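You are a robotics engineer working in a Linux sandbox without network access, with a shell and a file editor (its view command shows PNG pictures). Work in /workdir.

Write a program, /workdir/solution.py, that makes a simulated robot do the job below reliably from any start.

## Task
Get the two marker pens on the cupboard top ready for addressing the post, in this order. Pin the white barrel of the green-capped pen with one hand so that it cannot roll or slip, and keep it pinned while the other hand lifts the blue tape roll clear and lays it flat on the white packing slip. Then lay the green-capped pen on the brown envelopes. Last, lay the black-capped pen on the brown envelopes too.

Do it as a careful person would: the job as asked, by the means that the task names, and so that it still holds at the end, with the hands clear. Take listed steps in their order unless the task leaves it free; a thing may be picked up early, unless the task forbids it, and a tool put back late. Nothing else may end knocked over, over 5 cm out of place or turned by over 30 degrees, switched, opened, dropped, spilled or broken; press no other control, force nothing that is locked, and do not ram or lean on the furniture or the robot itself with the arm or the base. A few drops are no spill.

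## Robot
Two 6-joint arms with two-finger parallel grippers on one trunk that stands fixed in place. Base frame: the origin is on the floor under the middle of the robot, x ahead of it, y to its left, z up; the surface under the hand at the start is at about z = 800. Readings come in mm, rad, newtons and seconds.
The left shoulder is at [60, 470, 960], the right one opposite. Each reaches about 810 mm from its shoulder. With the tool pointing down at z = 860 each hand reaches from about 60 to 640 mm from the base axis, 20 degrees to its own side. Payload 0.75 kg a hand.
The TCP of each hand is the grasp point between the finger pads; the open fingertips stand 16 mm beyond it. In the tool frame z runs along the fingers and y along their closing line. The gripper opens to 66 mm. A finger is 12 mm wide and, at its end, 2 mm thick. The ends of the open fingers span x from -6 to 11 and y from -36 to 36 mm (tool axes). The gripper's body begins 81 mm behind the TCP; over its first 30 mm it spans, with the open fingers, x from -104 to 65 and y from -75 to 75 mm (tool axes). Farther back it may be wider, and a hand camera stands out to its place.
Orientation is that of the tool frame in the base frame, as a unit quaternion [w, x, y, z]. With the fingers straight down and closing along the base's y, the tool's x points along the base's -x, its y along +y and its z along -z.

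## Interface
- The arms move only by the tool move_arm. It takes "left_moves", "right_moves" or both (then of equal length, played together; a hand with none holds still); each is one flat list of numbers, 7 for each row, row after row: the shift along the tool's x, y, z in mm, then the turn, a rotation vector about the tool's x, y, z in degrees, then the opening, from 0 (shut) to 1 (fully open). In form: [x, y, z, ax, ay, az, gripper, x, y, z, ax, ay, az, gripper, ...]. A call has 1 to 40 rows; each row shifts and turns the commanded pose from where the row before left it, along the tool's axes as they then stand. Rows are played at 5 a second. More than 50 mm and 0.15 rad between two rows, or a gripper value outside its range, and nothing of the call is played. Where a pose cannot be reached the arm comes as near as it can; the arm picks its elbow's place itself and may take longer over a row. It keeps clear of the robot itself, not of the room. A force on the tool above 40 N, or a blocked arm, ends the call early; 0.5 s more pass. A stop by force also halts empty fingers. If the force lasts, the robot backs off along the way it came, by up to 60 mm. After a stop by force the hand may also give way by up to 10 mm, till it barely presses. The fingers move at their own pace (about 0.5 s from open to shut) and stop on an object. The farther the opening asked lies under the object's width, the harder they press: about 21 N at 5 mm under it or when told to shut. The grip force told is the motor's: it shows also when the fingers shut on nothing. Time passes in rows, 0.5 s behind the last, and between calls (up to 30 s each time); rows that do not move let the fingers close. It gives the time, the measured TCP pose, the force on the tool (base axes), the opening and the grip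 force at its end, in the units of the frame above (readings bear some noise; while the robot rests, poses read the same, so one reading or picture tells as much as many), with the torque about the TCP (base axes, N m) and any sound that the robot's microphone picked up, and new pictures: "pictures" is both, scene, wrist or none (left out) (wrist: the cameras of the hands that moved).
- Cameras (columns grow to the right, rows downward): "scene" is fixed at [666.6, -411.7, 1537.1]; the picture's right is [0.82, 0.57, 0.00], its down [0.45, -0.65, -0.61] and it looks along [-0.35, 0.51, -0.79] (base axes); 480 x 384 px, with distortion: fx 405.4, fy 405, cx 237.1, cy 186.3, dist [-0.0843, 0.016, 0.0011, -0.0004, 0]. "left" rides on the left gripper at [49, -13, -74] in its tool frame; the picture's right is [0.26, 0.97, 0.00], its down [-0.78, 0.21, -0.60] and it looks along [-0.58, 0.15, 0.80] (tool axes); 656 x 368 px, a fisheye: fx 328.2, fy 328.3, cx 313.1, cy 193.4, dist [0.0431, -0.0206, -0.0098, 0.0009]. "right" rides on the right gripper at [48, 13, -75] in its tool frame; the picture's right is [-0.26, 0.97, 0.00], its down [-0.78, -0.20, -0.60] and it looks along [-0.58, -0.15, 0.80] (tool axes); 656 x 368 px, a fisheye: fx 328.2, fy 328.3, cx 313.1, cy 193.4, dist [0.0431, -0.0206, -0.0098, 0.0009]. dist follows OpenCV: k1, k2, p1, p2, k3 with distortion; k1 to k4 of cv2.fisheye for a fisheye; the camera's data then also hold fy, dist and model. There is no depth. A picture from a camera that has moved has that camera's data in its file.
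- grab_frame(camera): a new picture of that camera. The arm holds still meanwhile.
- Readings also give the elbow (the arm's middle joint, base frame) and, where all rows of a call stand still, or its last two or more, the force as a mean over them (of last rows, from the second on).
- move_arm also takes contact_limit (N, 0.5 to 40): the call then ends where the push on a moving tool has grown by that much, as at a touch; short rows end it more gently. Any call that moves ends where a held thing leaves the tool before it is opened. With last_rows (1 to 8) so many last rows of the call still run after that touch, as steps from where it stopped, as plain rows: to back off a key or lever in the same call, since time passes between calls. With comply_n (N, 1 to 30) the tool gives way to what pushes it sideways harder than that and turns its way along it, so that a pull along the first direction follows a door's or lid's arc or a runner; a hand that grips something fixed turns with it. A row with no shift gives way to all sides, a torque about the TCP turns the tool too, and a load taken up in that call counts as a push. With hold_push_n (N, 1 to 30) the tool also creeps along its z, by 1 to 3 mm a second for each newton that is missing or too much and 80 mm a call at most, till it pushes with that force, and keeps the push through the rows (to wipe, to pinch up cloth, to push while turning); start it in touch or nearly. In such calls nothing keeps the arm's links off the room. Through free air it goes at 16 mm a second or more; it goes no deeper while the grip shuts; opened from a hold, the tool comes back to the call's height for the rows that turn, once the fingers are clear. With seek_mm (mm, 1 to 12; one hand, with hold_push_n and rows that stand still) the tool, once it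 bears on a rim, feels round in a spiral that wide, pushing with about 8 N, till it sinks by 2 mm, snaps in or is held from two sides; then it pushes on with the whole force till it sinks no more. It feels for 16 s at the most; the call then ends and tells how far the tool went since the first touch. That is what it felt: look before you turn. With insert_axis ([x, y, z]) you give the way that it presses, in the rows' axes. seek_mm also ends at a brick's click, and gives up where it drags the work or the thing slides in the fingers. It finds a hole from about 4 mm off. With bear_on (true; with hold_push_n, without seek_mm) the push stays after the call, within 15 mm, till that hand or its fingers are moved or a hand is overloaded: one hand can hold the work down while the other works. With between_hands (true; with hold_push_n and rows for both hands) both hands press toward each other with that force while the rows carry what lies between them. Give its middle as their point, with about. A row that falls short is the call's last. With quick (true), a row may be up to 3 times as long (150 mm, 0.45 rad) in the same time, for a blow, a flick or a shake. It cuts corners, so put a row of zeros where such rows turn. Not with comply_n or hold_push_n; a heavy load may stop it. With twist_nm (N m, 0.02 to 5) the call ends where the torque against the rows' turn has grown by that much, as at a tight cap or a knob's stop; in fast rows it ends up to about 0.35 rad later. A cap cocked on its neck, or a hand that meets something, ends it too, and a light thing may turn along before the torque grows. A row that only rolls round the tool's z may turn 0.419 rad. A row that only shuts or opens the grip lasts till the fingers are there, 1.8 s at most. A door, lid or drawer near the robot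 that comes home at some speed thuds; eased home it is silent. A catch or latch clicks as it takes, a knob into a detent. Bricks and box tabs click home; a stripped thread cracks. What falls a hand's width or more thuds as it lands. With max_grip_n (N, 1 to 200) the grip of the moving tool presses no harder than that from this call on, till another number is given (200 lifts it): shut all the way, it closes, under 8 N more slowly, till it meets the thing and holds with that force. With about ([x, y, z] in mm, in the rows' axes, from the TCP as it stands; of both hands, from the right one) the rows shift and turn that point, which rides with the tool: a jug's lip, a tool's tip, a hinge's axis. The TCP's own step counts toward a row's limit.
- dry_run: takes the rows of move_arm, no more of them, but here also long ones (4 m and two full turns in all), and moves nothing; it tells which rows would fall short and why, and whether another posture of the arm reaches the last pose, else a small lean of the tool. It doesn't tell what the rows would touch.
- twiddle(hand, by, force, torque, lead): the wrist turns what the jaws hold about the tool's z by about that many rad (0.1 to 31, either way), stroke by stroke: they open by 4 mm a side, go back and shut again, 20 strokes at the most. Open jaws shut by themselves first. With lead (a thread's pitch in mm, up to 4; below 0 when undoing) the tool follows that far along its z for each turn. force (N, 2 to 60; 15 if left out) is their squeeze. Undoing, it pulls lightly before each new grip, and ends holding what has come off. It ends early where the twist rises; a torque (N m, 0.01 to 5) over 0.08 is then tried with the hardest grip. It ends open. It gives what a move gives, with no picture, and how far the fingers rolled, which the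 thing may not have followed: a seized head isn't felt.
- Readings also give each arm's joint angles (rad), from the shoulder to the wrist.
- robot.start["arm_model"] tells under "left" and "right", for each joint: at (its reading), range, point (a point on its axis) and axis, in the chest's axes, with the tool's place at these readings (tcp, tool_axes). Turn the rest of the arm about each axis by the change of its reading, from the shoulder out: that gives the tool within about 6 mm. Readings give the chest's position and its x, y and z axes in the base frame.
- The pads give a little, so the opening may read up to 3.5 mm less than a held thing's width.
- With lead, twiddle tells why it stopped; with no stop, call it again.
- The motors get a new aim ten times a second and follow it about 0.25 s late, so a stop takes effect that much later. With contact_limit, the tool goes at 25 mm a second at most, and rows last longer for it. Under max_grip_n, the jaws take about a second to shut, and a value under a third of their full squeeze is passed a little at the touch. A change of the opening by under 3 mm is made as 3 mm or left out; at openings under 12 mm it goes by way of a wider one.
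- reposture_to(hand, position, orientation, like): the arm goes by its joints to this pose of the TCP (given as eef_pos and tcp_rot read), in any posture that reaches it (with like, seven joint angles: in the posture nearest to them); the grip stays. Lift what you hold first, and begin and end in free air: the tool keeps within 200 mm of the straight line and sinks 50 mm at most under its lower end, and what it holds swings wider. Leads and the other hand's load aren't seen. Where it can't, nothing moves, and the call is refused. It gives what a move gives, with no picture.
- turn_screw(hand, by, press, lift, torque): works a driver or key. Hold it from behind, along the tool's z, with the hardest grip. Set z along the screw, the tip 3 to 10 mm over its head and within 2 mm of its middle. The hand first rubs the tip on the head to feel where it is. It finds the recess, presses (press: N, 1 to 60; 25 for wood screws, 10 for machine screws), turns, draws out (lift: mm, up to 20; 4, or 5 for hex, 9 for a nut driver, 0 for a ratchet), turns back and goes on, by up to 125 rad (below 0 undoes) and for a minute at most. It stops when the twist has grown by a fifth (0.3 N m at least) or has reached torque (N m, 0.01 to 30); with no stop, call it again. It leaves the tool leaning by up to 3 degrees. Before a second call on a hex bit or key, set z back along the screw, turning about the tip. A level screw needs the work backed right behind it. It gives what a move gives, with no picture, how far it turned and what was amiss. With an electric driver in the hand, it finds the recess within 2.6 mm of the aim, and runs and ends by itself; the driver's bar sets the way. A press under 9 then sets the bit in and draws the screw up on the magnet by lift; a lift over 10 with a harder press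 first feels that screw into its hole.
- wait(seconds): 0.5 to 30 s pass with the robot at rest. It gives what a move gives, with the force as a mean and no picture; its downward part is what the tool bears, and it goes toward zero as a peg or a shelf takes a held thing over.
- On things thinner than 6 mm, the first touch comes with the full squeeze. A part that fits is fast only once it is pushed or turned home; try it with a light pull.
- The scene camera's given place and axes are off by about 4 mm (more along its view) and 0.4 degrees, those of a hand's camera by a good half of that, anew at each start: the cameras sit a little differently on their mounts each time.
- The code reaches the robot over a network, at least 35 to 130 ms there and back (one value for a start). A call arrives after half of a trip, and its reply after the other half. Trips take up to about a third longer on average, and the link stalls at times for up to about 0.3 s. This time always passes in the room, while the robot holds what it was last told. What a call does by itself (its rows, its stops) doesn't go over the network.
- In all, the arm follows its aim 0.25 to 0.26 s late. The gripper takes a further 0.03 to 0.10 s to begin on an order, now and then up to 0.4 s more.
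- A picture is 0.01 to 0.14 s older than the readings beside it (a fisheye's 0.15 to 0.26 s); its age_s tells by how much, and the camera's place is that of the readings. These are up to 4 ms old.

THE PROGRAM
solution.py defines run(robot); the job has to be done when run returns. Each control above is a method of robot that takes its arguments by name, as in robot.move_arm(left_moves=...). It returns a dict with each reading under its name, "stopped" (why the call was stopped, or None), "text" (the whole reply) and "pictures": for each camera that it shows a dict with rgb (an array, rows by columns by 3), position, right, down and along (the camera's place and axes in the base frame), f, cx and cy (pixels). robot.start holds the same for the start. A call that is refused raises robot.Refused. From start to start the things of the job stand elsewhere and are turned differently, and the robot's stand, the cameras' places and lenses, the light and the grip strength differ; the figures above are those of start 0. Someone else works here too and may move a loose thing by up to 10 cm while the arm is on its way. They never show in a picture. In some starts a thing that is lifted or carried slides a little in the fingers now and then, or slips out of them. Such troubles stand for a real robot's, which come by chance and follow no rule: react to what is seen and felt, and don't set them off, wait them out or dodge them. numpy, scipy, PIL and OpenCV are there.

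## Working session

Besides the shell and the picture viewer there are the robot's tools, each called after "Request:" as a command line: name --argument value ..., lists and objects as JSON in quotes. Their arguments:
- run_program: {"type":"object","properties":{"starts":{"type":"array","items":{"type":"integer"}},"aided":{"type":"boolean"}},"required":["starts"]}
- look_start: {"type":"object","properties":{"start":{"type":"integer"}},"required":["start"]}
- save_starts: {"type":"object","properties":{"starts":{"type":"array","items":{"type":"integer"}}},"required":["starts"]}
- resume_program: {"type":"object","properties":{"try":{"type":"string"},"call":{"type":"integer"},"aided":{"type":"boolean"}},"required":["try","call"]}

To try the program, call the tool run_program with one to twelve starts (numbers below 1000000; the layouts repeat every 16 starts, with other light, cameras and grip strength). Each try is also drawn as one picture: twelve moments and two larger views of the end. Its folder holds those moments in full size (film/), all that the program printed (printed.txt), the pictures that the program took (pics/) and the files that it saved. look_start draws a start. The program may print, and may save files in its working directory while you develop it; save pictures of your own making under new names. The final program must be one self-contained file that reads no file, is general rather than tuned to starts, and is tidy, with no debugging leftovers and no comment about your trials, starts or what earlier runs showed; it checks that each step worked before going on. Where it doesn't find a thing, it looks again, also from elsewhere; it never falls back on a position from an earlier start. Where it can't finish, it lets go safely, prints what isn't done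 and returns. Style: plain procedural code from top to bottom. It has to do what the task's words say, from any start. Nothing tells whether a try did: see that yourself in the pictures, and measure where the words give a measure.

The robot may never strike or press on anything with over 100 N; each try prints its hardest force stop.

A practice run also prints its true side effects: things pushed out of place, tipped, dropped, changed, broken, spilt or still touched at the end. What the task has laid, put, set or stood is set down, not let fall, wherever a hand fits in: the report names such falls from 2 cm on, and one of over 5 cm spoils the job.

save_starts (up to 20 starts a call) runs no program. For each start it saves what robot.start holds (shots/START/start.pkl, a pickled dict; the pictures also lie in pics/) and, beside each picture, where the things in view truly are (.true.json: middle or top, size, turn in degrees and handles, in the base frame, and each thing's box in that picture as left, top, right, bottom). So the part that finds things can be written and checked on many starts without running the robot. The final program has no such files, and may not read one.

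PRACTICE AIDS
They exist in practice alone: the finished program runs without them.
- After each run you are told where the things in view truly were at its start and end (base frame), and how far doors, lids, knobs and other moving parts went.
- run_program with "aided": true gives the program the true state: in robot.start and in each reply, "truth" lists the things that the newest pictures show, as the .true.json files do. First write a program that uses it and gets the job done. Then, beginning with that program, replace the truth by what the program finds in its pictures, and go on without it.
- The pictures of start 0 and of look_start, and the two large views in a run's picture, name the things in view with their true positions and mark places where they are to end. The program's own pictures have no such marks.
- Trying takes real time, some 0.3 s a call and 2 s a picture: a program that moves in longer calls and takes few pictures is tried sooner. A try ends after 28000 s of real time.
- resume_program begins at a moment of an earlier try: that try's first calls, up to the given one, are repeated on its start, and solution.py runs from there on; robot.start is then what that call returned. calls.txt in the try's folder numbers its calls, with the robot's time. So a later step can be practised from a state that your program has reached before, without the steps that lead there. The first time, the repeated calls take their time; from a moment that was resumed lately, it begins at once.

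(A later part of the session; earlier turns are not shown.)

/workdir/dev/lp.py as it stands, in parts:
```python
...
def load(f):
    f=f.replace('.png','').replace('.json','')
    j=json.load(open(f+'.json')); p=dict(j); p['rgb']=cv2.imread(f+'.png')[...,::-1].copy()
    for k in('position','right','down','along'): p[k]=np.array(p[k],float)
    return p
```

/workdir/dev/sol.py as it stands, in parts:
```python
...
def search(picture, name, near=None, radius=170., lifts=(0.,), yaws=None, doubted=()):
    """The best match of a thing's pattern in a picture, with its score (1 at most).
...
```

```bash
cd /workdir && sed -n 420,1100p dev/sol.py | head -340
```

```text
def travel(bot, hand, p, R):
    """Takes the empty hand to a pose. On a long way it draws back and turns upright, high over the near edge."""
    bot.opening[hand] = OPEN
    here, axes = pose(bot, hand)
    if here[2] < TOP + 80:
        go(bot, hand, here + (TOP + 95 - here[2]) * UP, axes, 15., 15.)
    angles = tool_angles(hand, here, axes), tool_angles(hand, p, R)
    if apart(here, p) > 150 or abs(angles[1][0] - angles[0][0]) > 0.5:
        for point, (heading, _, _) in zip((here, p), angles):
            high = np.array([min(point[0], 420.), point[1], max(point[2], TOP + TRAVEL)])
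            go(bot, hand, on_free_side(bot, hand, high, 160.), tool_axes(heading), 35., 35.)
    go(bot, hand, p, R, 8.)


def park(bot, hand):
    spot = np.array([230., 200. * np.sign(SHOULDER[hand][1]), 1020.])
    if np.linalg.norm(pose(bot, hand)[0] - spot) > 30:
        travel(bot, hand, spot, tool_axes(np.pi))


# ---------------------------------------------------------------- finding things

def snap(bot, camera):
    return bot.robot.grab_frame(camera=camera)['pictures'][camera]


def on_envelopes(bot, point):
    return 'envelopes' in bot.known and outside('envelopes', bot.known['envelopes'], point) < 0


def note(bot, name, thing):
    """Keeps a sighting. Its height follows from what the thing rests on, which is surer than a picture's depth."""
    if name != 'tape':
        raised = name in PENS and on_envelopes(bot, thing.centre)
        thing.centre[2] = TOP + HEIGHT[name] / 2 + raised * HEIGHT['envelopes']
    elif not thing.afar:
        thing.centre[2] = TOP + HEIGHT[name] / 2 + TAPE_OUTER * np.hypot(*thing.lean[:2, 2])
    if name == 'envelopes':
        for pen in PENS:
            if pen in bot.known and on_envelopes(bot, bot.known[pen].centre):
                bot.known[pen].centre += thing.centre - bot.known[name].centre
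    bot.known[name] = thing


def sighting(bot, picture, name, near, radius=170., ease=0.):
    """The thing as a picture shows it, or None. A match close to where it is expected needs less of a score."""
    afar = picture['model'] != 'fisheye'
    lifts = LIFTS if not afar else (PROPPED if name == 'tape' and bot.first_place is None else 0.,)
    found = search(picture, name, near, radius, lifts, doubted=bot.doubted[name] if afar else ())
    if near is not None:
        ease += 0.15 * max(0., 1 - apart(found.centre, near) / 80)
    if found.score < SURE[name] - ease:
        return None
    if not afar:
        return found if name in ('slip', 'envelopes') else fit(picture, name, found)
    centre, sight = found.centre + bot.offset, found.centre - picture['position']
    if name in PENS and on_envelopes(bot, centre):
        centre += sight * HEIGHT['envelopes'] / sight[2]
    return place(centre, found.yaw, afar=True, score=found.score)


def spot_in(bot, picture, name, near, radius=170., ease=0.):
    """Searches a picture and keeps what it finds; False if that is nothing."""
    found = sighting(bot, picture, name, near, radius, ease)
    if found:
        note(bot, name, found)
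    return bool(found)


def calibrate(bot, seen, felt):
    """Corrects the scene camera's sightings, past and future, toward where a hand has had the same thing.

    The hand errs too, so they go halfway, but end 10 mm from it at most.
    """
    if seen.afar:
        correction = (felt.centre - seen.centre) * [1, 1, 0] * (1 - 10 / max(20., apart(seen.centre, felt.centre)))
        bot.offset += correction
        for thing in bot.known.values():
            thing.centre += correction * thing.afar


def find(bot, name, near=None, radius=220., ease=0.):
    """Finds a thing anew: with the scene camera, else from above with the free hands, nearest places first."""
    hands = [hand for hand in OTHER if hand != bot.pinning]
    for hand in hands:
        park(bot, hand)
    before = bot.known.get(name)
    if before and before.afar:
        bot.doubted[name].append(before.centre - bot.offset)
    found = sighting(bot, snap(bot, 'scene'), name, near, radius, ease)
    if found and not (before and change(name, before, found) < 25):
        note(bot, name, found)
        return
    points = [np.array([x, y, TOP]) for x in (440., 610.) for y in np.arange(-300., 451., 125.)]
    points = sorted(points + ([] if near is None else [near]),
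                    key=lambda point: apart(point, [600., 0.] if near is None else near))
    for number, point in enumerate(points):
        hand = min(hands, key=lambda side: apart(point, SHOULDER[side]))
        if apart(point, on_free_side(bot, hand, point, 110.)) > 0:
            continue
        if OTHER[hand] in hands:
            park(bot, OTHER[hand])
        R = tool_axes(bearing(SHOULDER[hand] - point), -np.clip((point[0] - 400) / 550, 0, 0.45))
        travel(bot, hand, point - R @ (200 * SIGHT[hand] + [35., 0., 0.]), R)
        for camera in (hand, 'scene'):
            wide = near is None or number > 3
            if spot_in(bot, snap(bot, camera), name, None if wide else near, radius, -0.06 if wide else ease):
                return
    raise Unfinished(f'the {LABEL[name]} is not to be found')


def hover(hand, centre, R, distance=100.):
    """Where the tool has to be for its camera to see a point between the open fingers."""
    p = centre - R @ (TIPS + distance * SIGHT[hand])
    return p + max(0., TOP + 85 - p[2]) * UP


def view(bot, hand, name, R):
    """Looks at a thing from close by with the tool turned as given. Gives the picture, or None if it is not there."""
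    centre = bot.known[name].centre
    p = hover(hand, centre + 25 * R[:, 0], R, 120.) if name == 'envelopes' else hover(hand, centre, R)
    travel(bot, hand, p, R)
    picture = snap(bot, hand)
    if spot_in(bot, picture, name, centre):
        return picture
    find(bot, name, centre)
    return None


def confirm(bot, hand, name):
    """Corrects the place of a pen or the tape from just above it, where only part of it shows."""
    expected = bot.known[name]
    picture = snap(bot, hand)
    lift = expected.centre[2] - TOP - HEIGHT[name] / 2
    guess = search(picture, name, expected.centre, 22., lift + np.array([-10., 0., 10.]), [expected.yaw])
    found = fit(picture, name, guess)
    if found.agreement < 0.4 or change(name, expected, found) > 28:
        return False
    note(bot, name, found)
    return True


def has_moved(bot, name):
    """Looks with the scene camera whether the slip or the envelopes, which may be partly hidden, lie elsewhere now."""
    expected, picture = bot.known[name], snap(bot, 'scene')
    unmoved = search(picture, name, expected.centre - bot.offset, 12. if expected.afar else 28.,
                     yaws=expected.yaw + np.radians([-8, -4, 0, 4, 8]))
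    found = sighting(bot, picture, name, expected.centre, 130., 0.1)
    if found and found.score > unmoved.score + 0.12:
        note(bot, name, found)
        return True
    return False


# ---------------------------------------------------------------- planning

def tool_pose(thing, hold, skew=0., roll=0.):
    """The tool's pose for gripping a thing.

    A hold says how far from its centre the thing is gripped, how the tool is turned to it and the tool's pitch.
    The skew turns the gripped point round the tape; a pen gripped askew swivels into line.
    """
    R = tool_axes(thing.yaw + skew + hold.turn, hold.pitch, roll)
    tips = R @ TIPS
    height = -BITE - tips[2] + 5.5 * abs(R[2, 0]) + 12 * abs(R[2, 1])
    shift = height * UP - (tips - R[:, 2] * (tips[2] + height) / R[2, 2]) * [1, 1, 0]
    point = hold.offset * level(thing.yaw + (0 if hold.swivels else skew))
    return thing.centre + thing.lean @ (point + shift), thing.lean @ R


def holds(name):
    """The ways to hold a pen or the tape, each with a cost."""
    if name == 'tape':
        return [(abs(pitch) / 8, SimpleNamespace(offset=(TAPE_OUTER + TAPE_INNER) / 2, turn=side,
                                                 pitch=np.radians(pitch), swivels=False))
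                for side in (np.pi / 2, -np.pi / 2) for pitch in range(-30, 31, 10)]
    return [(abs(pitch - 8) / 25 + max(0, abs(pitch) - 28) / 8 + abs(offset) / 20,
             SimpleNamespace(offset=offset, turn=side, pitch=np.radians(pitch), swivels=True))
            for side in (0., np.pi) for pitch in (-46, -39, -30, -20, -10, 0, 10, 20, 29, 36)
            for offset in (0., -15., 15., -30., 30., -45., 45., -55., 55.)]


def slants(name, hold):
    """The skews and rolls with which a pen or the tape may be gripped, each with a cost."""
    if name == 'tape':
        return [(0., (np.radians(skew), 0.)) for skew in range(0, 360, 15)]
    most = np.degrees(np.arctan2(PEN_HALF - 5 - abs(hold.offset), 14))  # or a finger would pass the pen's end
    return [((skew / 16) ** 2 + (roll / 7) ** 2, (np.radians(skew), np.radians(roll)))
            for skew in range(-40, 41, 10) if abs(skew) < most for roll in range(-12, 13, 6)]


def hand_gap(points, p, R):
    """How near points come to a hand at the given pose."""
    local = ((points - p) @ R)[:, None]
    return np.linalg.norm(np.maximum(np.maximum(HAND[:, 0] - local, local - HAND[:, 1]), 0), axis=2).min()


def awkwardness(bot, hand, name, thing, p, R):
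    """The cost of a tool pose at a thing, infinite out of reach.

    It rises near the arm's limits, near other things and the pinning hand, and near a pose that has just failed.
    """
    arm = posture(hand, p + 20 * UP, R)
    if arm.stretch > EASY_REACH or abs(arm.twist) > 2.75 or arm.bend < 0.4 or abs(arm.swivel) > 1.45:
        return np.inf
    points = p + HAND_POINTS @ R.T
    if points[HAND_POINTS[:, 2] < -60, 2].min() < thing.centre[2]:
        return np.inf
    overhang = points[:, 0].max() - max(590., p[0] + 40)  # toward whatever stands at the back of the top
    cost = max(0., (arm.stretch - 550) / 30, (arm.stretch - 574) / 7)
    cost += 2 * max(0., abs(arm.twist) - 2.3) + max(0., overhang) / 12
    low = points[points[:, 2] < TOP + 55]
    for other, neighbour in bot.known.items():
        top = neighbour.centre[2] + HEIGHT[other] / 2 + PROPPED * (other == 'tape')
        if other != name and top > thing.centre[2] - 4:
            room = np.maximum(outside(other, neighbour, low), low[:, 2] - top).min(initial=np.inf)
            cost += max(0., (5 if other in PENS else 14) - room) / 3
    for centre, axes in bot.failed_grips:
        if apart(centre, thing.centre) < SAME:
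            cost += 3 * max(0., np.trace(axes.T @ R) - 2)
    if bot.pinning:
        poses = np.vstack([points, points + CARRY * UP, points + hover(hand, thing.centre, R) - p])
        cost += max(0., 45 - hand_gap(poses, *pose(bot, bot.pinning))) ** 2 / 100
    return cost


def cheapest(options, extra_cost):
    """Of (cost, option) pairs, the one with the least sum of its cost and its extra cost."""
    best = (np.inf, None)
    for cost, option in sorted(options, key=lambda pair: pair[0]):
        if cost >= best[0]:
            break
        best = min(best, (cost + extra_cost(option), option), key=lambda pair: pair[0])
    return best


def best_pick(bot, hand, name, hold):
    thing = bot.known[name]
    return cheapest(slants(name, hold),
                    lambda slant: awkwardness(bot, hand, name, thing, *tool_pose(thing, hold, *slant)))


def best_lay(bot, hand, name, hold, spots, start):
    """The best of the spots for laying a thing that is held so, coming from the tool pose start."""
    heading = tool_angles(hand, *start)[0]

    def lay_cost(spot):
        p, R = tool_pose(spot, hold, 0., spot.roll)
        cost = awkwardness(bot, hand, name, spot, p, R)
        return cost if cost == np.inf else cost + 0.6 * abs(tool_angles(hand, p, R)[0] - heading)

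    return cheapest(spots, lay_cost)


def plan_move(bot, hand, name, spots):
    """The best way for a hand to take a thing to one of the spots, with its cost."""
    def planned(hold):
        cost, slant = best_pick(bot, hand, name, hold)
        if slant is None:
            return np.inf, None
        lay_cost, spot = best_lay(bot, hand, name, hold, spots, tool_pose(bot.known[name], hold, *slant))
        return cost + lay_cost, SimpleNamespace(hand=hand, hold=hold, slant=slant, spot=spot)

    cost, hold = cheapest(holds(name), lambda option: planned(option)[0])
    return cost, hold and planned(hold)[1]


def spots_on_slip(bot, hand):
    """The slip's middle, or if need be a little nearer to the arm, with the tape turned any way."""
    centre = bot.known['slip'].centre + HEIGHT['tape'] / 2 * UP
    inward = level(bearing(SHOULDER[hand] - centre))
    return [(shift / 3, place(centre + shift * inward, np.radians(yaw)))
            for shift in (0., 8., 16.) for yaw in range(0, 360, 15)]


def spots_on_envelopes(bot, name):
    """Places for a pen that are well inside the envelopes' edges and leave room for the other pen.

    The first pen goes to the far side by preference, so that the second need not be carried over it.
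    """
    envelopes = bot.known['envelopes']
    other = next(pen for pen in PENS if pen != name)
    taken = other in bot.known and on_envelopes(bot, bot.known[other].centre)
    near_side = (bot.first_place - envelopes.centre) @ level(envelopes.yaw + np.pi / 2)
    spots = []
    across = [side * distance for side in (-1, 1) for distance in (14, 18, 22, 26, 30, 35)]
    for u, v, skew, flip in itertools.product((0, -15, 15, -28, 28), across, range(-16, 17, 8), (0, 180)):
        centre = envelopes.centre + turn(UP, envelopes.yaw) @ [u, v, HEIGHT['envelopes'] / 2 + PEN_RADIUS]
        spot = place(centre, envelopes.yaw + np.radians(skew + flip))
        margin = -outside('envelopes', envelopes, pen_axis(spot)).max()
        room = outside(other, bot.known[other], pen_axis(spot)).min() if taken else abs(v) + 10
        if margin > 12 and room > 22:
            cost = max(0, 37 - margin) ** 2 / 70 + max(0, 32 - room) / 3 + abs(u) / 25
            cost += not taken and v * near_side > 0
            spots += [(cost + 40 * roll ** 2, place(centre, spot.yaw, roll=roll))
                      for roll in (0., -0.2, 0.2, -0.42, 0.42)]
    return spots


def spots_between(bot, name, hand):
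    """Free places near where the green-capped pen first lay, from which the given hand can take a pen easily."""
    plain = [(cost, hold) for cost, hold in holds(name) if hold.offset == 0 and abs(hold.pitch) < 0.55]
    spots = []
    for dx, dy, yaw in itertools.product((0, 35, 70, 105), range(-140, 141, 35), range(0, 360, 20)):
        spot = place(bot.first_place + [dx, dy, 0], np.radians(yaw))
        if all(outside(other, thing, pen_axis(spot)).min() > 30 for other, thing in bot.known.items() if other != name):
            cost, _ = cheapest(plain, lambda hold: awkwardness(bot, hand, name, spot, *tool_pose(spot, hold)))
            spots.append((cost, spot))
    return spots


def plan_relay(bot, hand, name, direct_cost):
    """A move that brings a pen nearer to the hand that is to lay it on the envelopes, if that is worth it."""
    spots = spots_between(bot, name, hand)
    cost, relay = min((plan_move(bot, side, name, spots) for side in OTHER), key=lambda pair: pair[0])
    if relay is None:
        return None
    then = SimpleNamespace(known={**bot.known, name: relay.spot}, pinning=None, failed_grips=[])
    cost += plan_move(then, hand, name, spots_on_envelopes(bot, name))[0]
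    return relay if cost + 1.5 < direct_cost else None


# ---------------------------------------------------------------- handling

def let_go(bot, hand):
    """Eases the push, opens the fingers a little and draws them up and away."""
    p, R = pose(bot, hand)
    glide(bot, hand, p + 6 * UP, R)
    grip(bot, hand, NARROW)
    creep(bot, hand, p + NEAR * UP, R)


def opening_for(bot, name, plan, p):
    """How wide the fingers come down on a thing: wider if askew, narrower where they might land on its neighbour."""
    if name == 'tape':
        return AROUND
    rests_on = on_envelopes(bot, p) and outside('envelopes', bot.known['envelopes'], p) < -25
    crowded = any(outside(other, bot.known[other], p) < 33 for other in (*PENS, 'envelopes')
                  if other != name and not (other == 'envelopes' and rests_on))
    return min(OPEN, (NARROW if crowded else AROUND) + 28 * abs(np.sin(plan.slant[0])))
```

```bash
cd /workdir && sed -n 760,1100p dev/sol.py
```

```text
def take(bot, name, plan):
    """Comes down on a thing and shuts the fingers on it; False if that failed or the thing lies otherwise."""
    hand, expected = plan.hand, bot.known[name]
    _, R = tool_pose(expected, plan.hold, *plan.slant)
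    bot.failed_grips.append((expected.centre, R))  # till it succeeds
    if view(bot, hand, name, R) is None:
        return False
    p, R = tool_pose(bot.known[name], plan.hold, *plan.slant)
    if change(name, expected, bot.known[name]) > 30 or posture(hand, p, R).stretch > EASY_REACH + 6:
        return False
    go(bot, hand, p + (NEAR + 20) * UP, R, 12., 15.)
    creep(bot, hand, p + NEAR * UP, R)
    if not confirm(bot, hand, name):
        view(bot, hand, name, R)
        return False
    p, R = tool_pose(bot.known[name], plan.hold, *plan.slant)
    bot.opening[hand] = opening_for(bot, name, plan, p)
    creep(bot, hand, p + (NEAR - 12) * UP, R)
    if name in PENS:
        floor = press_down(bot, hand, 2)
        if floor > p[2] + 13:
            return False
        p[2] = floor + max(1., GAP - abs(R[2, 1]) * bot.opening[hand] / 2)  # the lower finger rises as it shuts
        creep(bot, hand, p + 16 * UP, R)
    creep(bot, hand, p, R)
    if pose(bot, hand)[0][2] < p[2] + 5:
        grip(bot, hand, 0)
    if holding(bot, hand):
        bot.failed_grips.clear()
        return True
    let_go(bot, hand)
    return False


def draw_nearer(bot, name):
    """Rolls a pen that lies too far back for a grip toward the robot, under the shut fingers."""
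    hand, end = min(itertools.product(OTHER, pen_axis(bot.known[name])[[1, -2]]),
                    key=lambda pair: apart(SHOULDER[pair[0]], pair[1]))
    if bot.known[name].afar or apart(SHOULDER[hand], end) < 660:
        return
    inward = level(bearing(SHOULDER[hand] - end))
    R = tool_axes(bearing(inward), -0.9)
    p = within_reach(hand, end - 25 * inward - R @ TIPS, R)
    park(bot, OTHER[hand])
    travel(bot, hand, p + 2 * NEAR * UP, R)
    grip(bot, hand, 0)
    creep(bot, hand, p + NEAR * UP, R)
    press_down(bot, hand, 2)
    glide(bot, hand, pose(bot, hand)[0] + 45 * inward + 4 * UP, R, 4.)
    creep(bot, hand, pose(bot, hand)[0] + NEAR * UP, R)
    find(bot, name, bot.known[name].centre)


def carry(bot, hand, p, R):
    """Carries a thing level to a pose, turning it in mid-way; False if it has slipped out."""
    start, axes = pose(bot, hand)
    for share, turned in ((0.2, axes), (0.7, R), (1., R), (1., R)):
        aim = start + share * (p - start)
        aim[2] = max(p[2], pose(bot, hand)[0][2])
        glide(bot, hand, aim, turned, 15.)
        if not holding(bot, hand):
            return False
    if apart(pose(bot, hand)[0], p) > 40:
        raise Unfinished(f'the {hand} arm is blocked')
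    return True


def bring(bot, name, plan, spots, watched=None):
    """Lifts a gripped thing, carries it to the best of the spots() and sets it down by touch; False if it slipped out.

    The spots are chosen anew if the watched thing has moved. With none in reach, it goes back to where it lay.
    """
    hand, taken_from = plan.hand, bot.known[name]
    p, R = pose(bot, hand)
    height = p[2] + CARRY - (taken_from.centre[2] - TOP - HEIGHT[name] / 2) * (name in PENS)
    creep(bot, hand, np.array([p[0], p[1], height]), R)
    for looks_left in (2, 1, 0):
        _, spot = best_lay(bot, hand, name, plan.hold, spots(), pose(bot, hand))
        p, R = tool_pose(spot, plan.hold, 0., spot.roll) if spot else tool_pose(taken_from, plan.hold, *plan.slant)
        held = holding(bot, hand) and carry(bot, hand, np.array([p[0], p[1], height]), R)
        if not (held and watched and looks_left and has_moved(bot, watched)):
            break
    if held:
        creep(bot, hand, p + 14 * UP, R)
    if not holding(bot, hand):
        print(f'The {LABEL[name]} slipped out of the fingers.')
        del bot.known[name]
        find(bot, name, pose(bot, hand)[0] * [1, 1, 0] + TOP * UP)
        return False
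    press_down(bot, hand, 2)
    let_go(bot, hand)
    spot = spot or taken_from
    note(bot, name, place(spot.centre, 0. if name == 'tape' else spot.yaw))
    return True


# ---------------------------------------------------------------- the job

def nearer_hand(bot, name):
    return min(OTHER, key=lambda hand: apart(bot.known[name].centre, SHOULDER[hand]))


def survey(bot):
    for name in ('tape', 'envelopes', 'slip', 'black'):
        find(bot, name)
    find(bot, 'green', bot.known['tape'].centre, 110., ease=0.2)


def pin_green_pen(bot, hand):
    """Grips the bare part of the barrel and presses it on the top, the wrist leaning away from the tape."""
    options = [(abs(pitch - 20) / 20 + abs(offset + 36) / 8,
                SimpleNamespace(offset=offset, turn=0., pitch=np.radians(pitch), swivels=True))
               for pitch in range(5, 36, 5) for offset in (-44., -36., -28., -20.)]
    for _ in range(ATTEMPTS):
        pen = bot.known['green']
        _, hold = cheapest(options, lambda option: awkwardness(bot, hand, 'green', pen, *tool_pose(pen, option)))
        if hold is None:
            find(bot, 'green', pen.centre)
            continue
        park(bot, OTHER[hand])
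        if take(bot, 'green', SimpleNamespace(hand=hand, hold=hold, slant=(0., 0.))):
            press_down(bot, hand, 5, bear_on=True)
            if holding(bot, hand):
                bot.pinning, bot.first_place = hand, bot.known['green'].centre.copy()
                return
            let_go(bot, hand)
    raise Unfinished('the barrel could not be gripped')


def tape_miss(bot, hand):
    """How far the tape just laid is from the slip's middle; infinite unless it lies flat."""
    laid = bot.known['tape']
    picture = view(bot, hand, 'tape', pose(bot, hand)[1])
    tape = bot.known['tape']
    park(bot, hand)
    if not has_moved(bot, 'slip') and picture:
        spot_in(bot, picture, 'slip', tape.centre, 130.)
    seen = bot.known['slip'].afar and sighting(bot, snap(bot, 'scene'), 'tape', tape.centre)
    miss = apart((seen or tape).centre, bot.known['slip'].centre)
    if seen and apart(tape.centre, laid.centre) < 20:
        calibrate(bot, seen, laid)
    return miss if tape.lean[2, 2] > np.cos(0.17) else np.inf


def lay_tape(bot, hand):
    """Takes the tape by its wall and lays it on the slip, till it is seen to lie flat in the middle."""
    first_seen, tolerance = bot.known['tape'], 20.
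    for _ in range(ATTEMPTS):
        _, plan = plan_move(bot, hand, 'tape', spots_on_slip(bot, hand))
        if plan is None:
            for name in ('tape', 'slip'):
                find(bot, name, bot.known[name].centre)
            continue
        if not take(bot, 'tape', plan):
            continue
        if bot.pinning and not holding(bot, bot.pinning):
            raise Unfinished('the green-capped pen has come loose')
        if not bot.offset.any() and change('tape', first_seen, bot.known['tape']) < SAME:
            calibrate(bot, first_seen, bot.known['tape'])
        if bring(bot, 'tape', plan, lambda: spots_on_slip(bot, hand), 'slip'):
            if tape_miss(bot, hand) < tolerance:
                return
            tolerance = 32.  # still well on the slip, and better than handling it yet again
    raise Unfinished('the tape roll could not be reached or set down flat in the middle of the slip')


def unpin(bot):
    let_go(bot, bot.pinning)
    bot.pinning = None


def scene_place(bot, name):
    """Where the scene camera sees a thing once both hands are out of the way."""
    for hand in OTHER:
        park(bot, hand)
    return search(snap(bot, 'scene'), name, bot.known[name].centre).centre


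def measure_envelopes(bot):
    """Places the envelopes between where the scene camera and a hand's camera see them.

    Where the two differ much, the envelopes may have been moved between the looks, so both look once more.
    """
    for limit in (SAME, 2 * SAME):
        for hand in OTHER:
            park(bot, hand)
        has_moved(bot, 'envelopes')
        seen = bot.known['envelopes']
        picture = view(bot, nearer_hand(bot, 'envelopes'), 'envelopes', tool_axes(np.pi))
        felt = bot.known['envelopes']
        if picture and apart(seen.centre, felt.centre) < limit:
            bot.known['envelopes'] = seen
            calibrate(bot, seen, felt)
            return


def rests_on_envelopes(bot, name):
    """Whether a pen lies well inside the envelopes' edges and not across the other pen."""
    pen, other = bot.known[name], next(pen for pen in PENS if pen != name)
    beyond = outside('envelopes', bot.known['envelopes'], pen_axis(pen))
    return beyond.max() < 8 and beyond[4] < -15 and outside(other, bot.known[other], pen_axis(pen)).min() > 2


def check_envelopes(bot, hand, just_laid):
    """Looks where the envelopes lie now, and the pens that should be on them."""
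    laid = place(bot.known[just_laid].centre, bot.known[just_laid].yaw)
    pens = [name for name in PENS if name == just_laid or on_envelopes(bot, bot.known[name].centre)]
    heading, pitch, _ = tool_angles(hand, *pose(bot, hand))
    twist = posture(hand, *pose(bot, hand)).twist
    heading += twist - np.clip(twist, -2.4, 2.4)
    picture = view(bot, hand, 'envelopes', tool_axes(heading, max(pitch, 0.)))
    missing = [name for name in pens if not (picture and spot_in(bot, picture, name, bot.known[name].centre, 120.))]
    for name in missing:
        find(bot, name, bot.known[name].centre)
    # All in one picture is off by the same amount, and the line on which the pen was laid tells most of it.
    across = level(laid.yaw + np.pi / 2)
    error = (laid.centre - bot.known[just_laid].centre) @ across
    if not missing and abs(error) < 20:
        for name in (*pens, 'envelopes'):
            bot.known[name].centre += 0.7 * error * across


def lay_pen(bot, name):
    """Lays a pen on the envelopes, by way of a place on the top if no hand can well do it in one go."""
    watched = 'envelopes'
    for _ in range(ATTEMPTS):
        hand = nearer_hand(bot, 'envelopes')
        cost, plan = plan_move(bot, hand, name, spots_on_envelopes(bot, name))
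        relay = plan_relay(bot, hand, name, cost) if cost > 6 else None
        if relay:
            park(bot, OTHER[relay.hand])
            if take(bot, name, relay):
                bring(bot, name, relay, lambda: [(0., relay.spot)])
            continue
        if plan is None:
            find(bot, name, bot.known[name].centre)
            draw_nearer(bot, name)
            continue
        park(bot, OTHER[hand])
        if take(bot, name, plan) and bring(bot, name, plan, lambda: spots_on_envelopes(bot, name), watched):
            check_envelopes(bot, hand, name)
            if rests_on_envelopes(bot, name):
                return
            watched = None
    raise Unfinished(f'the {LABEL[name]} could not be reached or set down on the envelopes')


def withdraw(bot):
    """Sets down whatever a hand still holds and takes both hands away."""
    for hand in sorted(OTHER, key=lambda side: side == bot.pinning):
        try:
            if holding(bot, hand):
                press_down(bot, hand, 2)
                let_go(bot, hand)
            park(bot, hand)
        except (Unfinished, bot.robot.Refused) as trouble:
            print(f'The {hand} hand could not be taken away: {trouble}')


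def run(robot):
    bot = SimpleNamespace(
        robot=robot, last=robot.start, opening={'left': OPEN, 'right': OPEN},
        known={},  # where each thing is taken to lie
        doubted={name: [] for name in LABEL},  # where the scene camera saw things that were not there
        offset=np.zeros(3),  # from the scene camera's sightings to the hands'
        pinning=None,  # the hand that pins the green-capped pen
        first_place=None,  # where that pen was pinned
        failed_grips=[])
    to_do = STEPS
    try:
        survey(bot)
        tape_hand = nearer_hand(bot, 'slip')
        pin_green_pen(bot, OTHER[tape_hand])
        to_do = STEPS[1:]
        lay_tape(bot, tape_hand)
        to_do = STEPS[2:]
        unpin(bot)
        tape_place = scene_place(bot, 'tape')
        measure_envelopes(bot)
        for _ in range(3):
            lay_pen(bot, 'green')
            to_do = STEPS[3:]
            lay_pen(bot, 'black')
            if rests_on_envelopes(bot, 'green'):
                to_do = ()
                break
            print('The green-capped pen no longer lies well on the envelopes.')
            to_do = STEPS[2:]
        if apart(tape_place, scene_place(bot, 'tape')) > SAME:
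            print('The tape roll no longer lies in the middle of the slip.')
            to_do = (STEPS[1], *to_do)
            find(bot, 'tape', tape_place)
            lay_tape(bot, tape_hand)
            to_do = to_do[1:]
    except (Unfinished, robot.Refused) as trouble:
        print(f'Stopped: {trouble}.')
    withdraw(bot)
    print('Not done: ' + '; '.join(to_do) + '.' if to_do else 'All done.')
```

```bash
cd /workdir && ls runs/029_start5020 runs/029_start5020/pics | head -120; cat runs/029_start5020/printed.txt; cat dev/build.py; cat dev/tr.sh; cat dev/lp.py; cat dev/m.py
```

```text
runs/029_start5020:
calls.txt
film
film.png
pics
printed.txt
solution.py

runs/029_start5020/pics:
000_left.json
000_left.png
000_right.json
000_right.png
000_scene.json
000_scene.png
003_scene.json
003_scene.png
004_scene.json
004_scene.png
005_scene.json
005_scene.png
006_scene.json
006_scene.png
007_scene.json
007_scene.png
013_right.json
013_right.png
023_right.json
023_right.png
049_left.json
049_left.png
056_left.json
056_left.png
077_scene.json
077_scene.png
100_left.json
100_left.png
105_scene.json
105_scene.png
106_scene.json
106_scene.png
122_scene.json
122_scene.png
123_scene.json
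123_scene.png
127_right.json
127_right.png
132_right.json
132_right.png
139_right.json
139_right.png
172_scene.json
172_scene.png
193_right.json
193_right.png
202_left.json
202_left.png
207_left.json
207_left.png
266_right.json
266_right.png
273_right.json
273_right.png
303_scene.json
303_scene.png
323_right.json
323_right.png
327_scene.json
327_scene.png
332_right.json
332_right.png
337_right.json
337_right.png
347_right.json
347_right.png
398_right.json
398_right.png
402_scene.json
402_scene.png
406_right.json
406_right.png
412_right.json
412_right.png
417_right.json
417_right.png
467_right.json
467_right.png
472_right.json
472_right.png
477_right.json
477_right.png
529_right.json
529_right.png
532_right.json
532_right.png
541_right.json
541_right.png
570_scene.json
570_scene.png
589_right.json
589_right.png
593_scene.json
593_scene.png
598_right.json
598_right.png
602_right.json
602_right.png
611_right.json
611_right.png
640_scene.json
640_scene.png
659_right.json
659_right.png
663_right.json
663_right.png
672_right.json
672_right.png
721_right.json
721_right.png
725_scene.json
The green-capped pen no longer lies well on the envelopes.
All done.
import sys
s=open('/workdir/dev/sol.py').read()
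if len(sys.argv)>1: s+=open('/workdir/dev/harness.py').read()
open('/workdir/solution.py','w').write(s)
#!/bin/bash
# tr.sh RUN [from] [to] : compact trace
cat /workdir/runs/$1/trace.txt | grep -v "^ *snap\|plan_move ns" | sed 's/(-8.0,4.0,16.0)//; s/pic //; s/ R -> / > /; s/((.*)) ->/->/; s/> None/>/; s/, /,/g' | cut -c1-170 | sed -n "${2:-1},${3:-999}p"
import json,cv2,numpy as np
def load(f):
    f=f.replace('.png','').replace('.json','')
    j=json.load(open(f+'.json')); p=dict(j); p['rgb']=cv2.imread(f+'.png')[...,::-1].copy()
    for k in('position','right','down','along'): p[k]=np.array(p[k],float)
    return p
import sys
from PIL import Image, ImageDraw
# usage: m.py out cols scale files...
out,cols,sc=sys.argv[1],int(sys.argv[2]),float(sys.argv[3]); fs=sys.argv[4:]
ims=[Image.open(f).convert('RGB') for f in fs]
ims=[i.resize((int(i.width*sc),int(i.height*sc)),Image.BICUBIC) for i in ims]
w=max(i.width for i in ims);h=max(i.height for i in ims)
W=Image.new('RGB',(w*cols,h*((len(ims)+cols-1)//cols)))
for k,(i,f) in enumerate(zip(ims,fs)):
    ImageDraw.Draw(i).text((4,4),'/'.join(f.split('/')[-3:]).replace('pics/','').replace('.png',''),fill=(255,0,255))
    W.paste(i,((k%cols)*w,(k//cols)*h))
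W.save(out)
```

```bash
cd /workdir && sed -n 225,340p runs/029_start5020/calls.txt | cut -c1-200
```

```text
225 313.8 s move_arm
226 315.4 s move_arm
227 322.6 s move_arm
228 323.3 s move_arm
229 324.1 s move_arm
230 326.1 s move_arm
231 327.4 s move_arm
232 327.5 s grab_frame
233 331.1 s move_arm
234 332.1 s move_arm
235 333.1 s move_arm
236 334.0 s move_arm
237 334.8 s move_arm
238 334.8 s grab_frame
239 336.0 s move_arm
240 336.7 s move_arm
241 341.3 s move_arm
242 345.8 s move_arm
243 346.8 s move_arm
244 347.8 s move_arm
245 348.7 s move_arm
246 349.7 s move_arm
247 350.7 s move_arm
248 351.6 s move_arm
249 352.6 s move_arm
250 353.6 s move_arm
251 354.5 s move_arm
252 355.3 s move_arm
253 356.0 s move_arm
254 357.6 s move_arm
255 358.6 s move_arm
256 359.5 s move_arm
257 360.5 s move_arm
258 361.4 s move_arm
259 362.4 s move_arm
260 363.5 s move_arm
261 364.5 s move_arm
262 365.8 s move_arm
263 368.7 s move_arm
264 370.1 s move_arm
265 370.9 s move_arm
266 370.9 s grab_frame
267 372.1 s move_arm
268 373.1 s move_arm
269 374.1 s move_arm
270 375.1 s move_arm
271 375.9 s move_arm
272 376.6 s move_arm
273 381.2 s move_arm
274 385.7 s move_arm
275 386.5 s move_arm
276 388.1 s move_arm
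277 389.0 s move_arm
278 390.0 s move_arm
279 390.9 s move_arm
280 391.9 s move_arm
281 392.9 s move_arm
282 393.9 s move_arm
283 395.1 s move_arm
284 396.5 s move_arm
285 396.5 s grab_frame
286 401.0 s move_arm
287 404.2 s move_arm
288 404.9 s move_arm
289 405.0 s grab_frame
290 406.5 s move_arm
291 408.2 s move_arm
292 409.6 s move_arm
293 410.4 s move_arm
294 410.4 s grab_frame
295 422.6 s move_arm
296 427.4 s move_arm
297 429.5 s move_arm
298 429.6 s grab_frame
299 433.0 s move_arm
300 433.9 s move_arm
301 434.9 s move_arm
302 435.9 s move_arm
303 436.9 s move_arm
304 437.9 s move_arm
305 438.9 s move_arm
306 439.6 s move_arm
307 440.4 s move_arm
308 440.4 s grab_frame
309 441.8 s move_arm
310 442.6 s move_arm
311 447.2 s move_arm
312 451.7 s move_arm
313 453.1 s move_arm
314 454.1 s move_arm
315 455.0 s move_arm
316 456.0 s move_arm
317 457.0 s move_arm
318 457.7 s move_arm
319 458.8 s move_arm
320 459.8 s move_arm
321 460.7 s move_arm
322 461.7 s move_arm
323 462.6 s move_arm
324 464.2 s move_arm
325 465.2 s move_arm
326 466.1 s move_arm
327 467.1 s move_arm
328 468.1 s move_arm
329 469.0 s move_arm
330 470.0 s move_arm
331 470.8 s move_arm
332 471.6 s move_arm
333 473.3 s move_arm
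334 474.0 s move_arm
335 474.8 s move_arm
336 475.7 s move_arm
337 476.7 s move_arm
338 477.7 s move_arm
339 478.7 s move_arm
340 479.4 s move_arm
```

```bash
cd /workdir/dev && cat > e5020.py <<'E'
import sys,glob,numpy as np
from lp import load
import sol
for f in sorted(glob.glob('/workdir/runs/029_start5020/pics/*_scene.png')):
    n=int(f.split('/')[-1][:3])
    if n<100: continue
    p=load(f); p.setdefault('model','pinhole')
    e=sol.search(p,'envelopes')
    print(n,e.centre.round(),round(np.degrees(e.yaw)),round(e.score,2))
E
python e5020.py; cat harness.py; python m.py v.png 3 1 ../runs/029_start5020/pics/{303_scene,327_scene,402_scene,323_right,332_right,337_right,347_right,398_right,406_right}.png
```

```text
105 [ 552. -104.  807.] 100 0.82
106 [ 552. -104.  807.] 100 0.82
122 [ 552. -102.  807.] 100 0.82
123 [ 552. -102.  807.] 100 0.82
172 [ 552. -102.  807.] 100 0.75
303 [ 552. -100.  807.] 100 0.71
327 [ 552. -100.  807.] 100 0.66
402 [ 532. -112.  807.] 100 0.71
570 [ 528. -112.  807.] 100 0.65
593 [ 528. -112.  807.] 100 0.64
640 [ 522. -112.  807.] 96 0.65
725 [ 500. -120.  807.] 96 0.63


# ======== debug harness (dev only)
import time as _t
_depth=[0]; _calls=[0]; _B=[None]
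def _f(x):
    if isinstance(x,SimpleNamespace):
        if hasattr(x,'robot'): _B[0]=x; return ''
        if hasattr(x,'centre'):
            return f"<{x.centre.round().astype(int).tolist()} y{np.degrees(x.yaw):.0f}"+(f" s{x.score:.2f}" if hasattr(x,'score') else '')+(f" a{x.agreement:.2f}" if hasattr(x,'agreement') else '')+(f" l{np.degrees(np.arccos(min(1,x.lean[2,2]))):.0f}" if x.lean[2,2]<.9999 else '')+'>'
        if hasattr(x,'hold'): return f"[{x.hand} off{x.hold.offset:.0f} turn{np.degrees(x.hold.turn):.0f} pitch{np.degrees(x.hold.pitch):.0f} slant{np.degrees(x.slant).round().astype(int).tolist()} {_f(getattr(x,'spot',''))}]"
        return 'ns'
    if isinstance(x,dict): return 'pic'
    if isinstance(x,np.ndarray): return 'R' if x.ndim==2 else str(x.round().astype(int).tolist())
    if isinstance(x,(float,np.floating)): return f'{x:.1f}'
    if isinstance(x,(tuple,list)): return '('+','.join(_f(v) for v in x[:3])+')'
    if callable(x): return ''
    return str(x)
def _state(h):
    b=_B[0]; l=b.last
    return f"@{np.round(l[h+'_eef_pos'],1).tolist()} {np.degrees(tool_angles(h,*pose(b,h))).round().astype(int).tolist()} F{np.round(l[h+'_contact_force']).astype(int).tolist()} w{l[h+'_width']:.1f} t{l['clock']:.0f}"
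_LOG=open('trace.txt','w')
def _wrap(n,pre):
    f=globals()[n]
    def g(*a,**k):
        s=' '.join(filter(None,[_f(v) for v in a]+[f'{q}={_f(v)}' for q,v in k.items()]))
        if pre: print(' '*_depth[0]+f'{n} {s} {{',file=_LOG,flush=True)
        _depth[0]+=1; t0=_t.time()
        try: r=f(*a,**k)
        finally: _depth[0]-=1
        h=next((v for v in a if isinstance(v,str) and v in OTHER),None)
        print(' '*_depth[0]+(f'}} {n}' if pre else f'{n} {s}')+f' -> {_f(r)} '+(_state(h) if h and n in _MOVES else '')+(f' #{_calls[0]}' if n in _MOVES or n=='snap' else '')+(f' ({_t.time()-t0:.0f}s)' if n=='plan_move' else ''),file=_LOG,flush=True)
        return r
    globals()[n]=g
_MOVES=('grip','creep','press_down','travel','carry','go')
for _n in ('survey','pin_green_pen','lay_tape','unpin','lay_pen','take','draw_nearer','bring','find','has_moved','tape_miss','check_envelopes','measure_envelopes','withdraw'): _wrap(_n,True)
for _n in _MOVES[:-1]+('snap','search','fit','confirm','calibrate','scene_place','plan_move','rests_on_envelopes'): _wrap(_n,False)
_run=run
class _R:
    def __init__(s,r): s.r=r; s.start=r.start; s.Refused=r.Refused
    def grab_frame(s,**k): _calls[0]+=1; return s.r.grab_frame(**k)
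    def move_arm(s,**k):
        _calls[0]+=1; r=s.r.move_arm(**k)
        if r['stopped']: print(' '*_depth[0]+f'STOP #{_calls[0]}',r['stopped'],file=_LOG,flush=True)
        if 'thud' in r['text'] or 'sound' in r['text']: print(' '*_depth[0]+f'SOUND #{_calls[0]}',[l for l in r['text'].split('\n') if 'thud' in l or 'sound' in l],file=_LOG,flush=True)
        return r
def run(robot): _run(_R(robot))
```

View /workdir/dev/v.png

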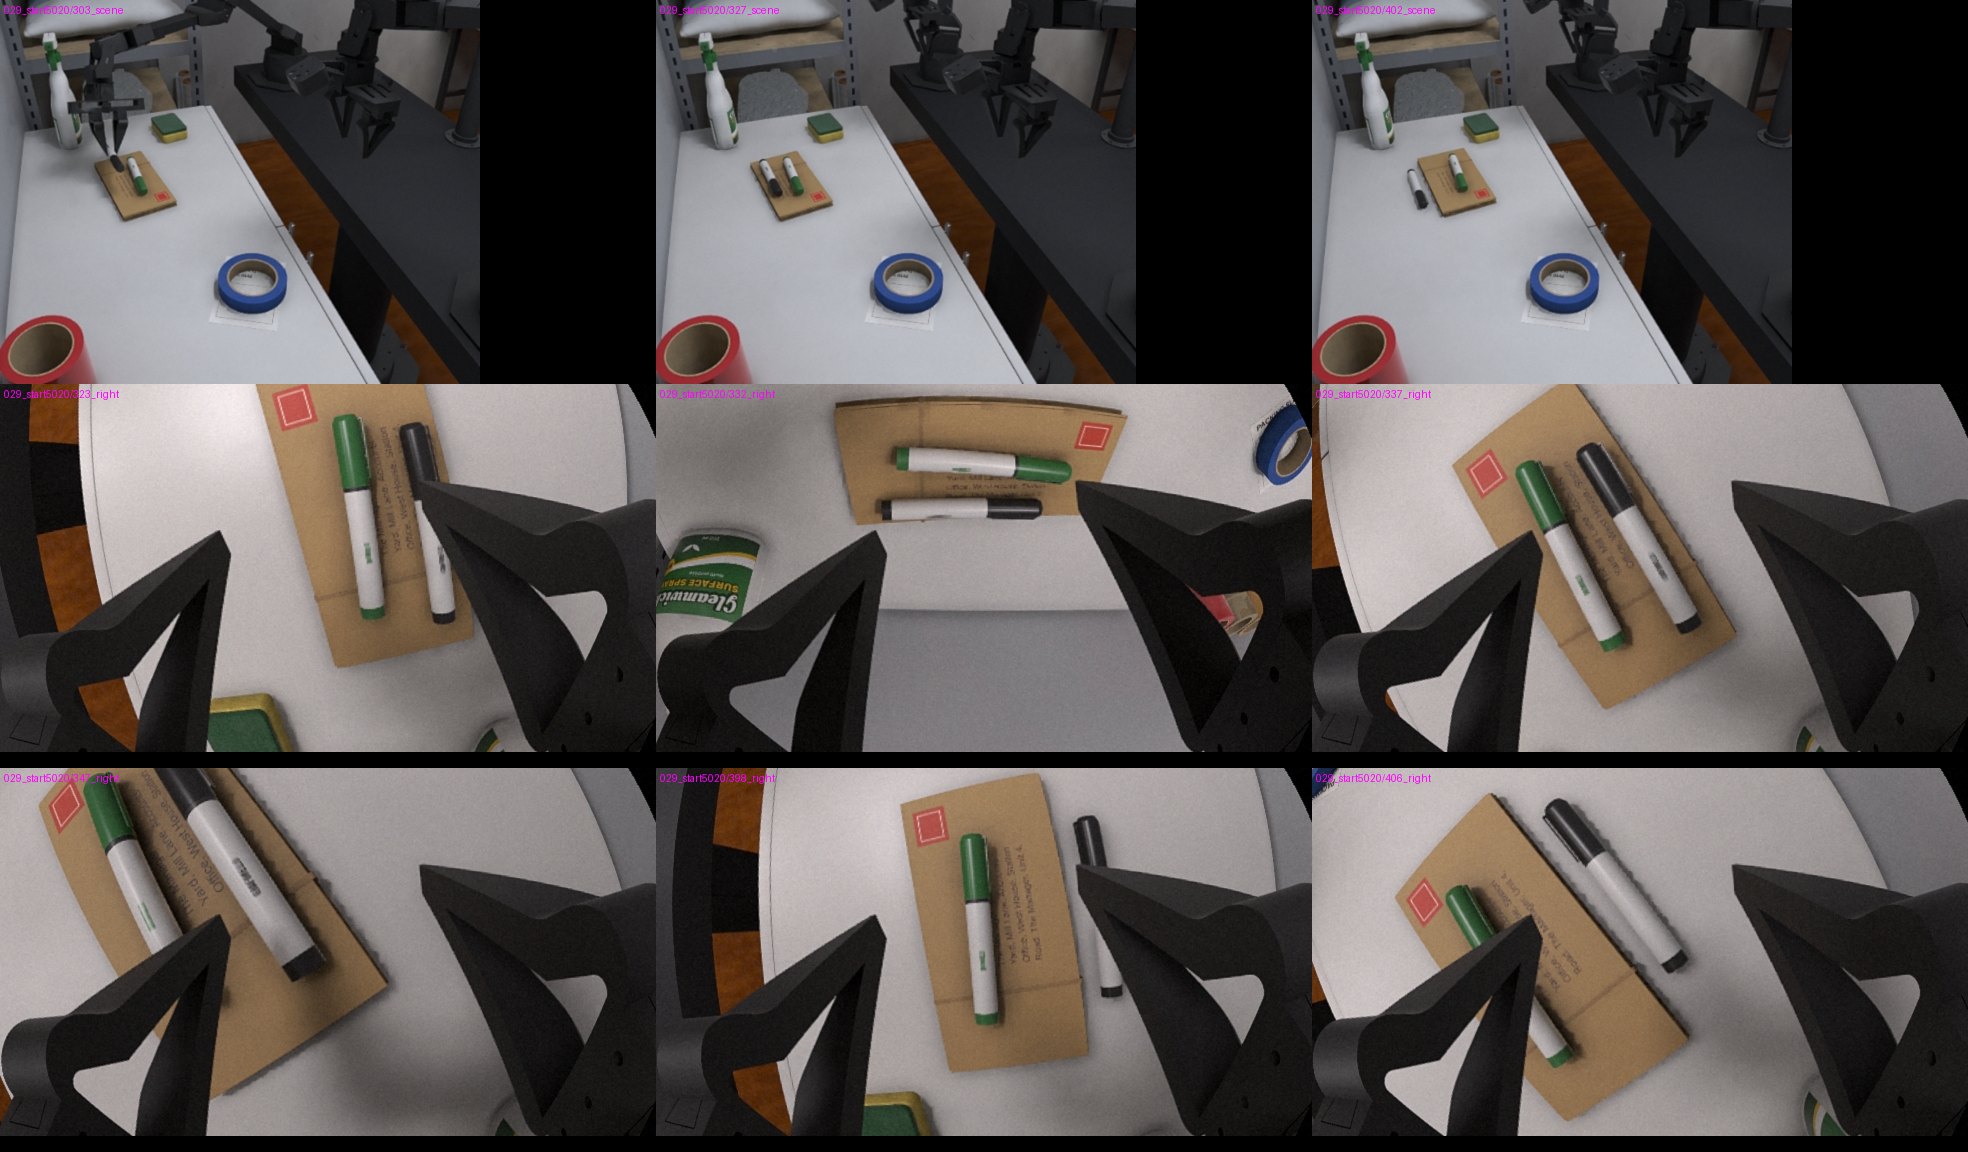

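```bash
cd /workdir/dev && python build.py debug && python m.py v.png 3 1 ../runs/029_start5020/pics/{659_right,663_right,672_right,721_right,640_scene,725_scene}.png
```

```text
(no output)
```

Request:
run_program --starts '[5020]'

```text
start 5020: the program ran to its end; ended at 434 s after 312 calls; force stops 0; side effects: none; picture: runs/030_start5020/film.png
truly, at the start (base frame, mm): marker pen middle [400.0, 39.0, 809.0], turned 90.0 degrees; masking tape middle [401.0, 98.0, 822.0], turned -89.0 degrees; packing slip middle [415.0, 260.0, 800.0], turned 153.0 degrees; bundle of envelopes middle [557.0, -100.0, 807.0], turned 101.0 degrees; marker pen middle [601.0, 124.0, 809.0], turned -159.0 degrees; sponge middle [440.0, -300.0, 816.0]; packing tape roll middle [720.0, 356.0, 872.0], turned -90.0 degrees; right packing cupboard door middle [307.0, -153.0, 640.0], turned to 0.0 degrees (shut 0.0, open 108.0); left packing cupboard door middle [307.0, 393.0, 640.0], turned to 0.0 degrees (shut 0.0, open 108.0); packing tape roll middle [720.0, 356.0, 824.0], turned -90.0 degrees
truly, at the end (base frame, mm): marker pen middle [541.0, -103.0, 823.0], turned 95.0 degrees; masking tape middle [410.0, 254.0, 813.0], turned -87.0 degrees; packing slip middle [415.0, 260.0, 800.0], turned 153.0 degrees; bundle of envelopes middle [552.0, -101.0, 807.0], turned 101.0 degrees; marker pen middle [586.0, -98.0, 823.0], turned -80.0 degrees; sponge middle [440.0, -300.0, 816.0]; right packing cupboard door middle [307.0, -153.0, 640.0], turned to 0.0 degrees (shut 0.0, open 108.0); left packing cupboard door middle [307.0, 393.0, 640.0], turned to 0.0 degrees (shut 0.0, open 108.0)
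truly, parts that move: right packing cupboard door turns from 0 (shut) to 108 (open) degrees: 0 at the start, 0 to 0 on the way, 0 at the end; left packing cupboard door turns from 0 (shut) to 108 (open) degrees: 0 at the start, 0 to 0 on the way, 0 at the end; spray bottle trigger turns from 0 (shut) to 20 (open) degrees: -0 at the start, -0 to -0 on the way, -0 at the end
All done.
```

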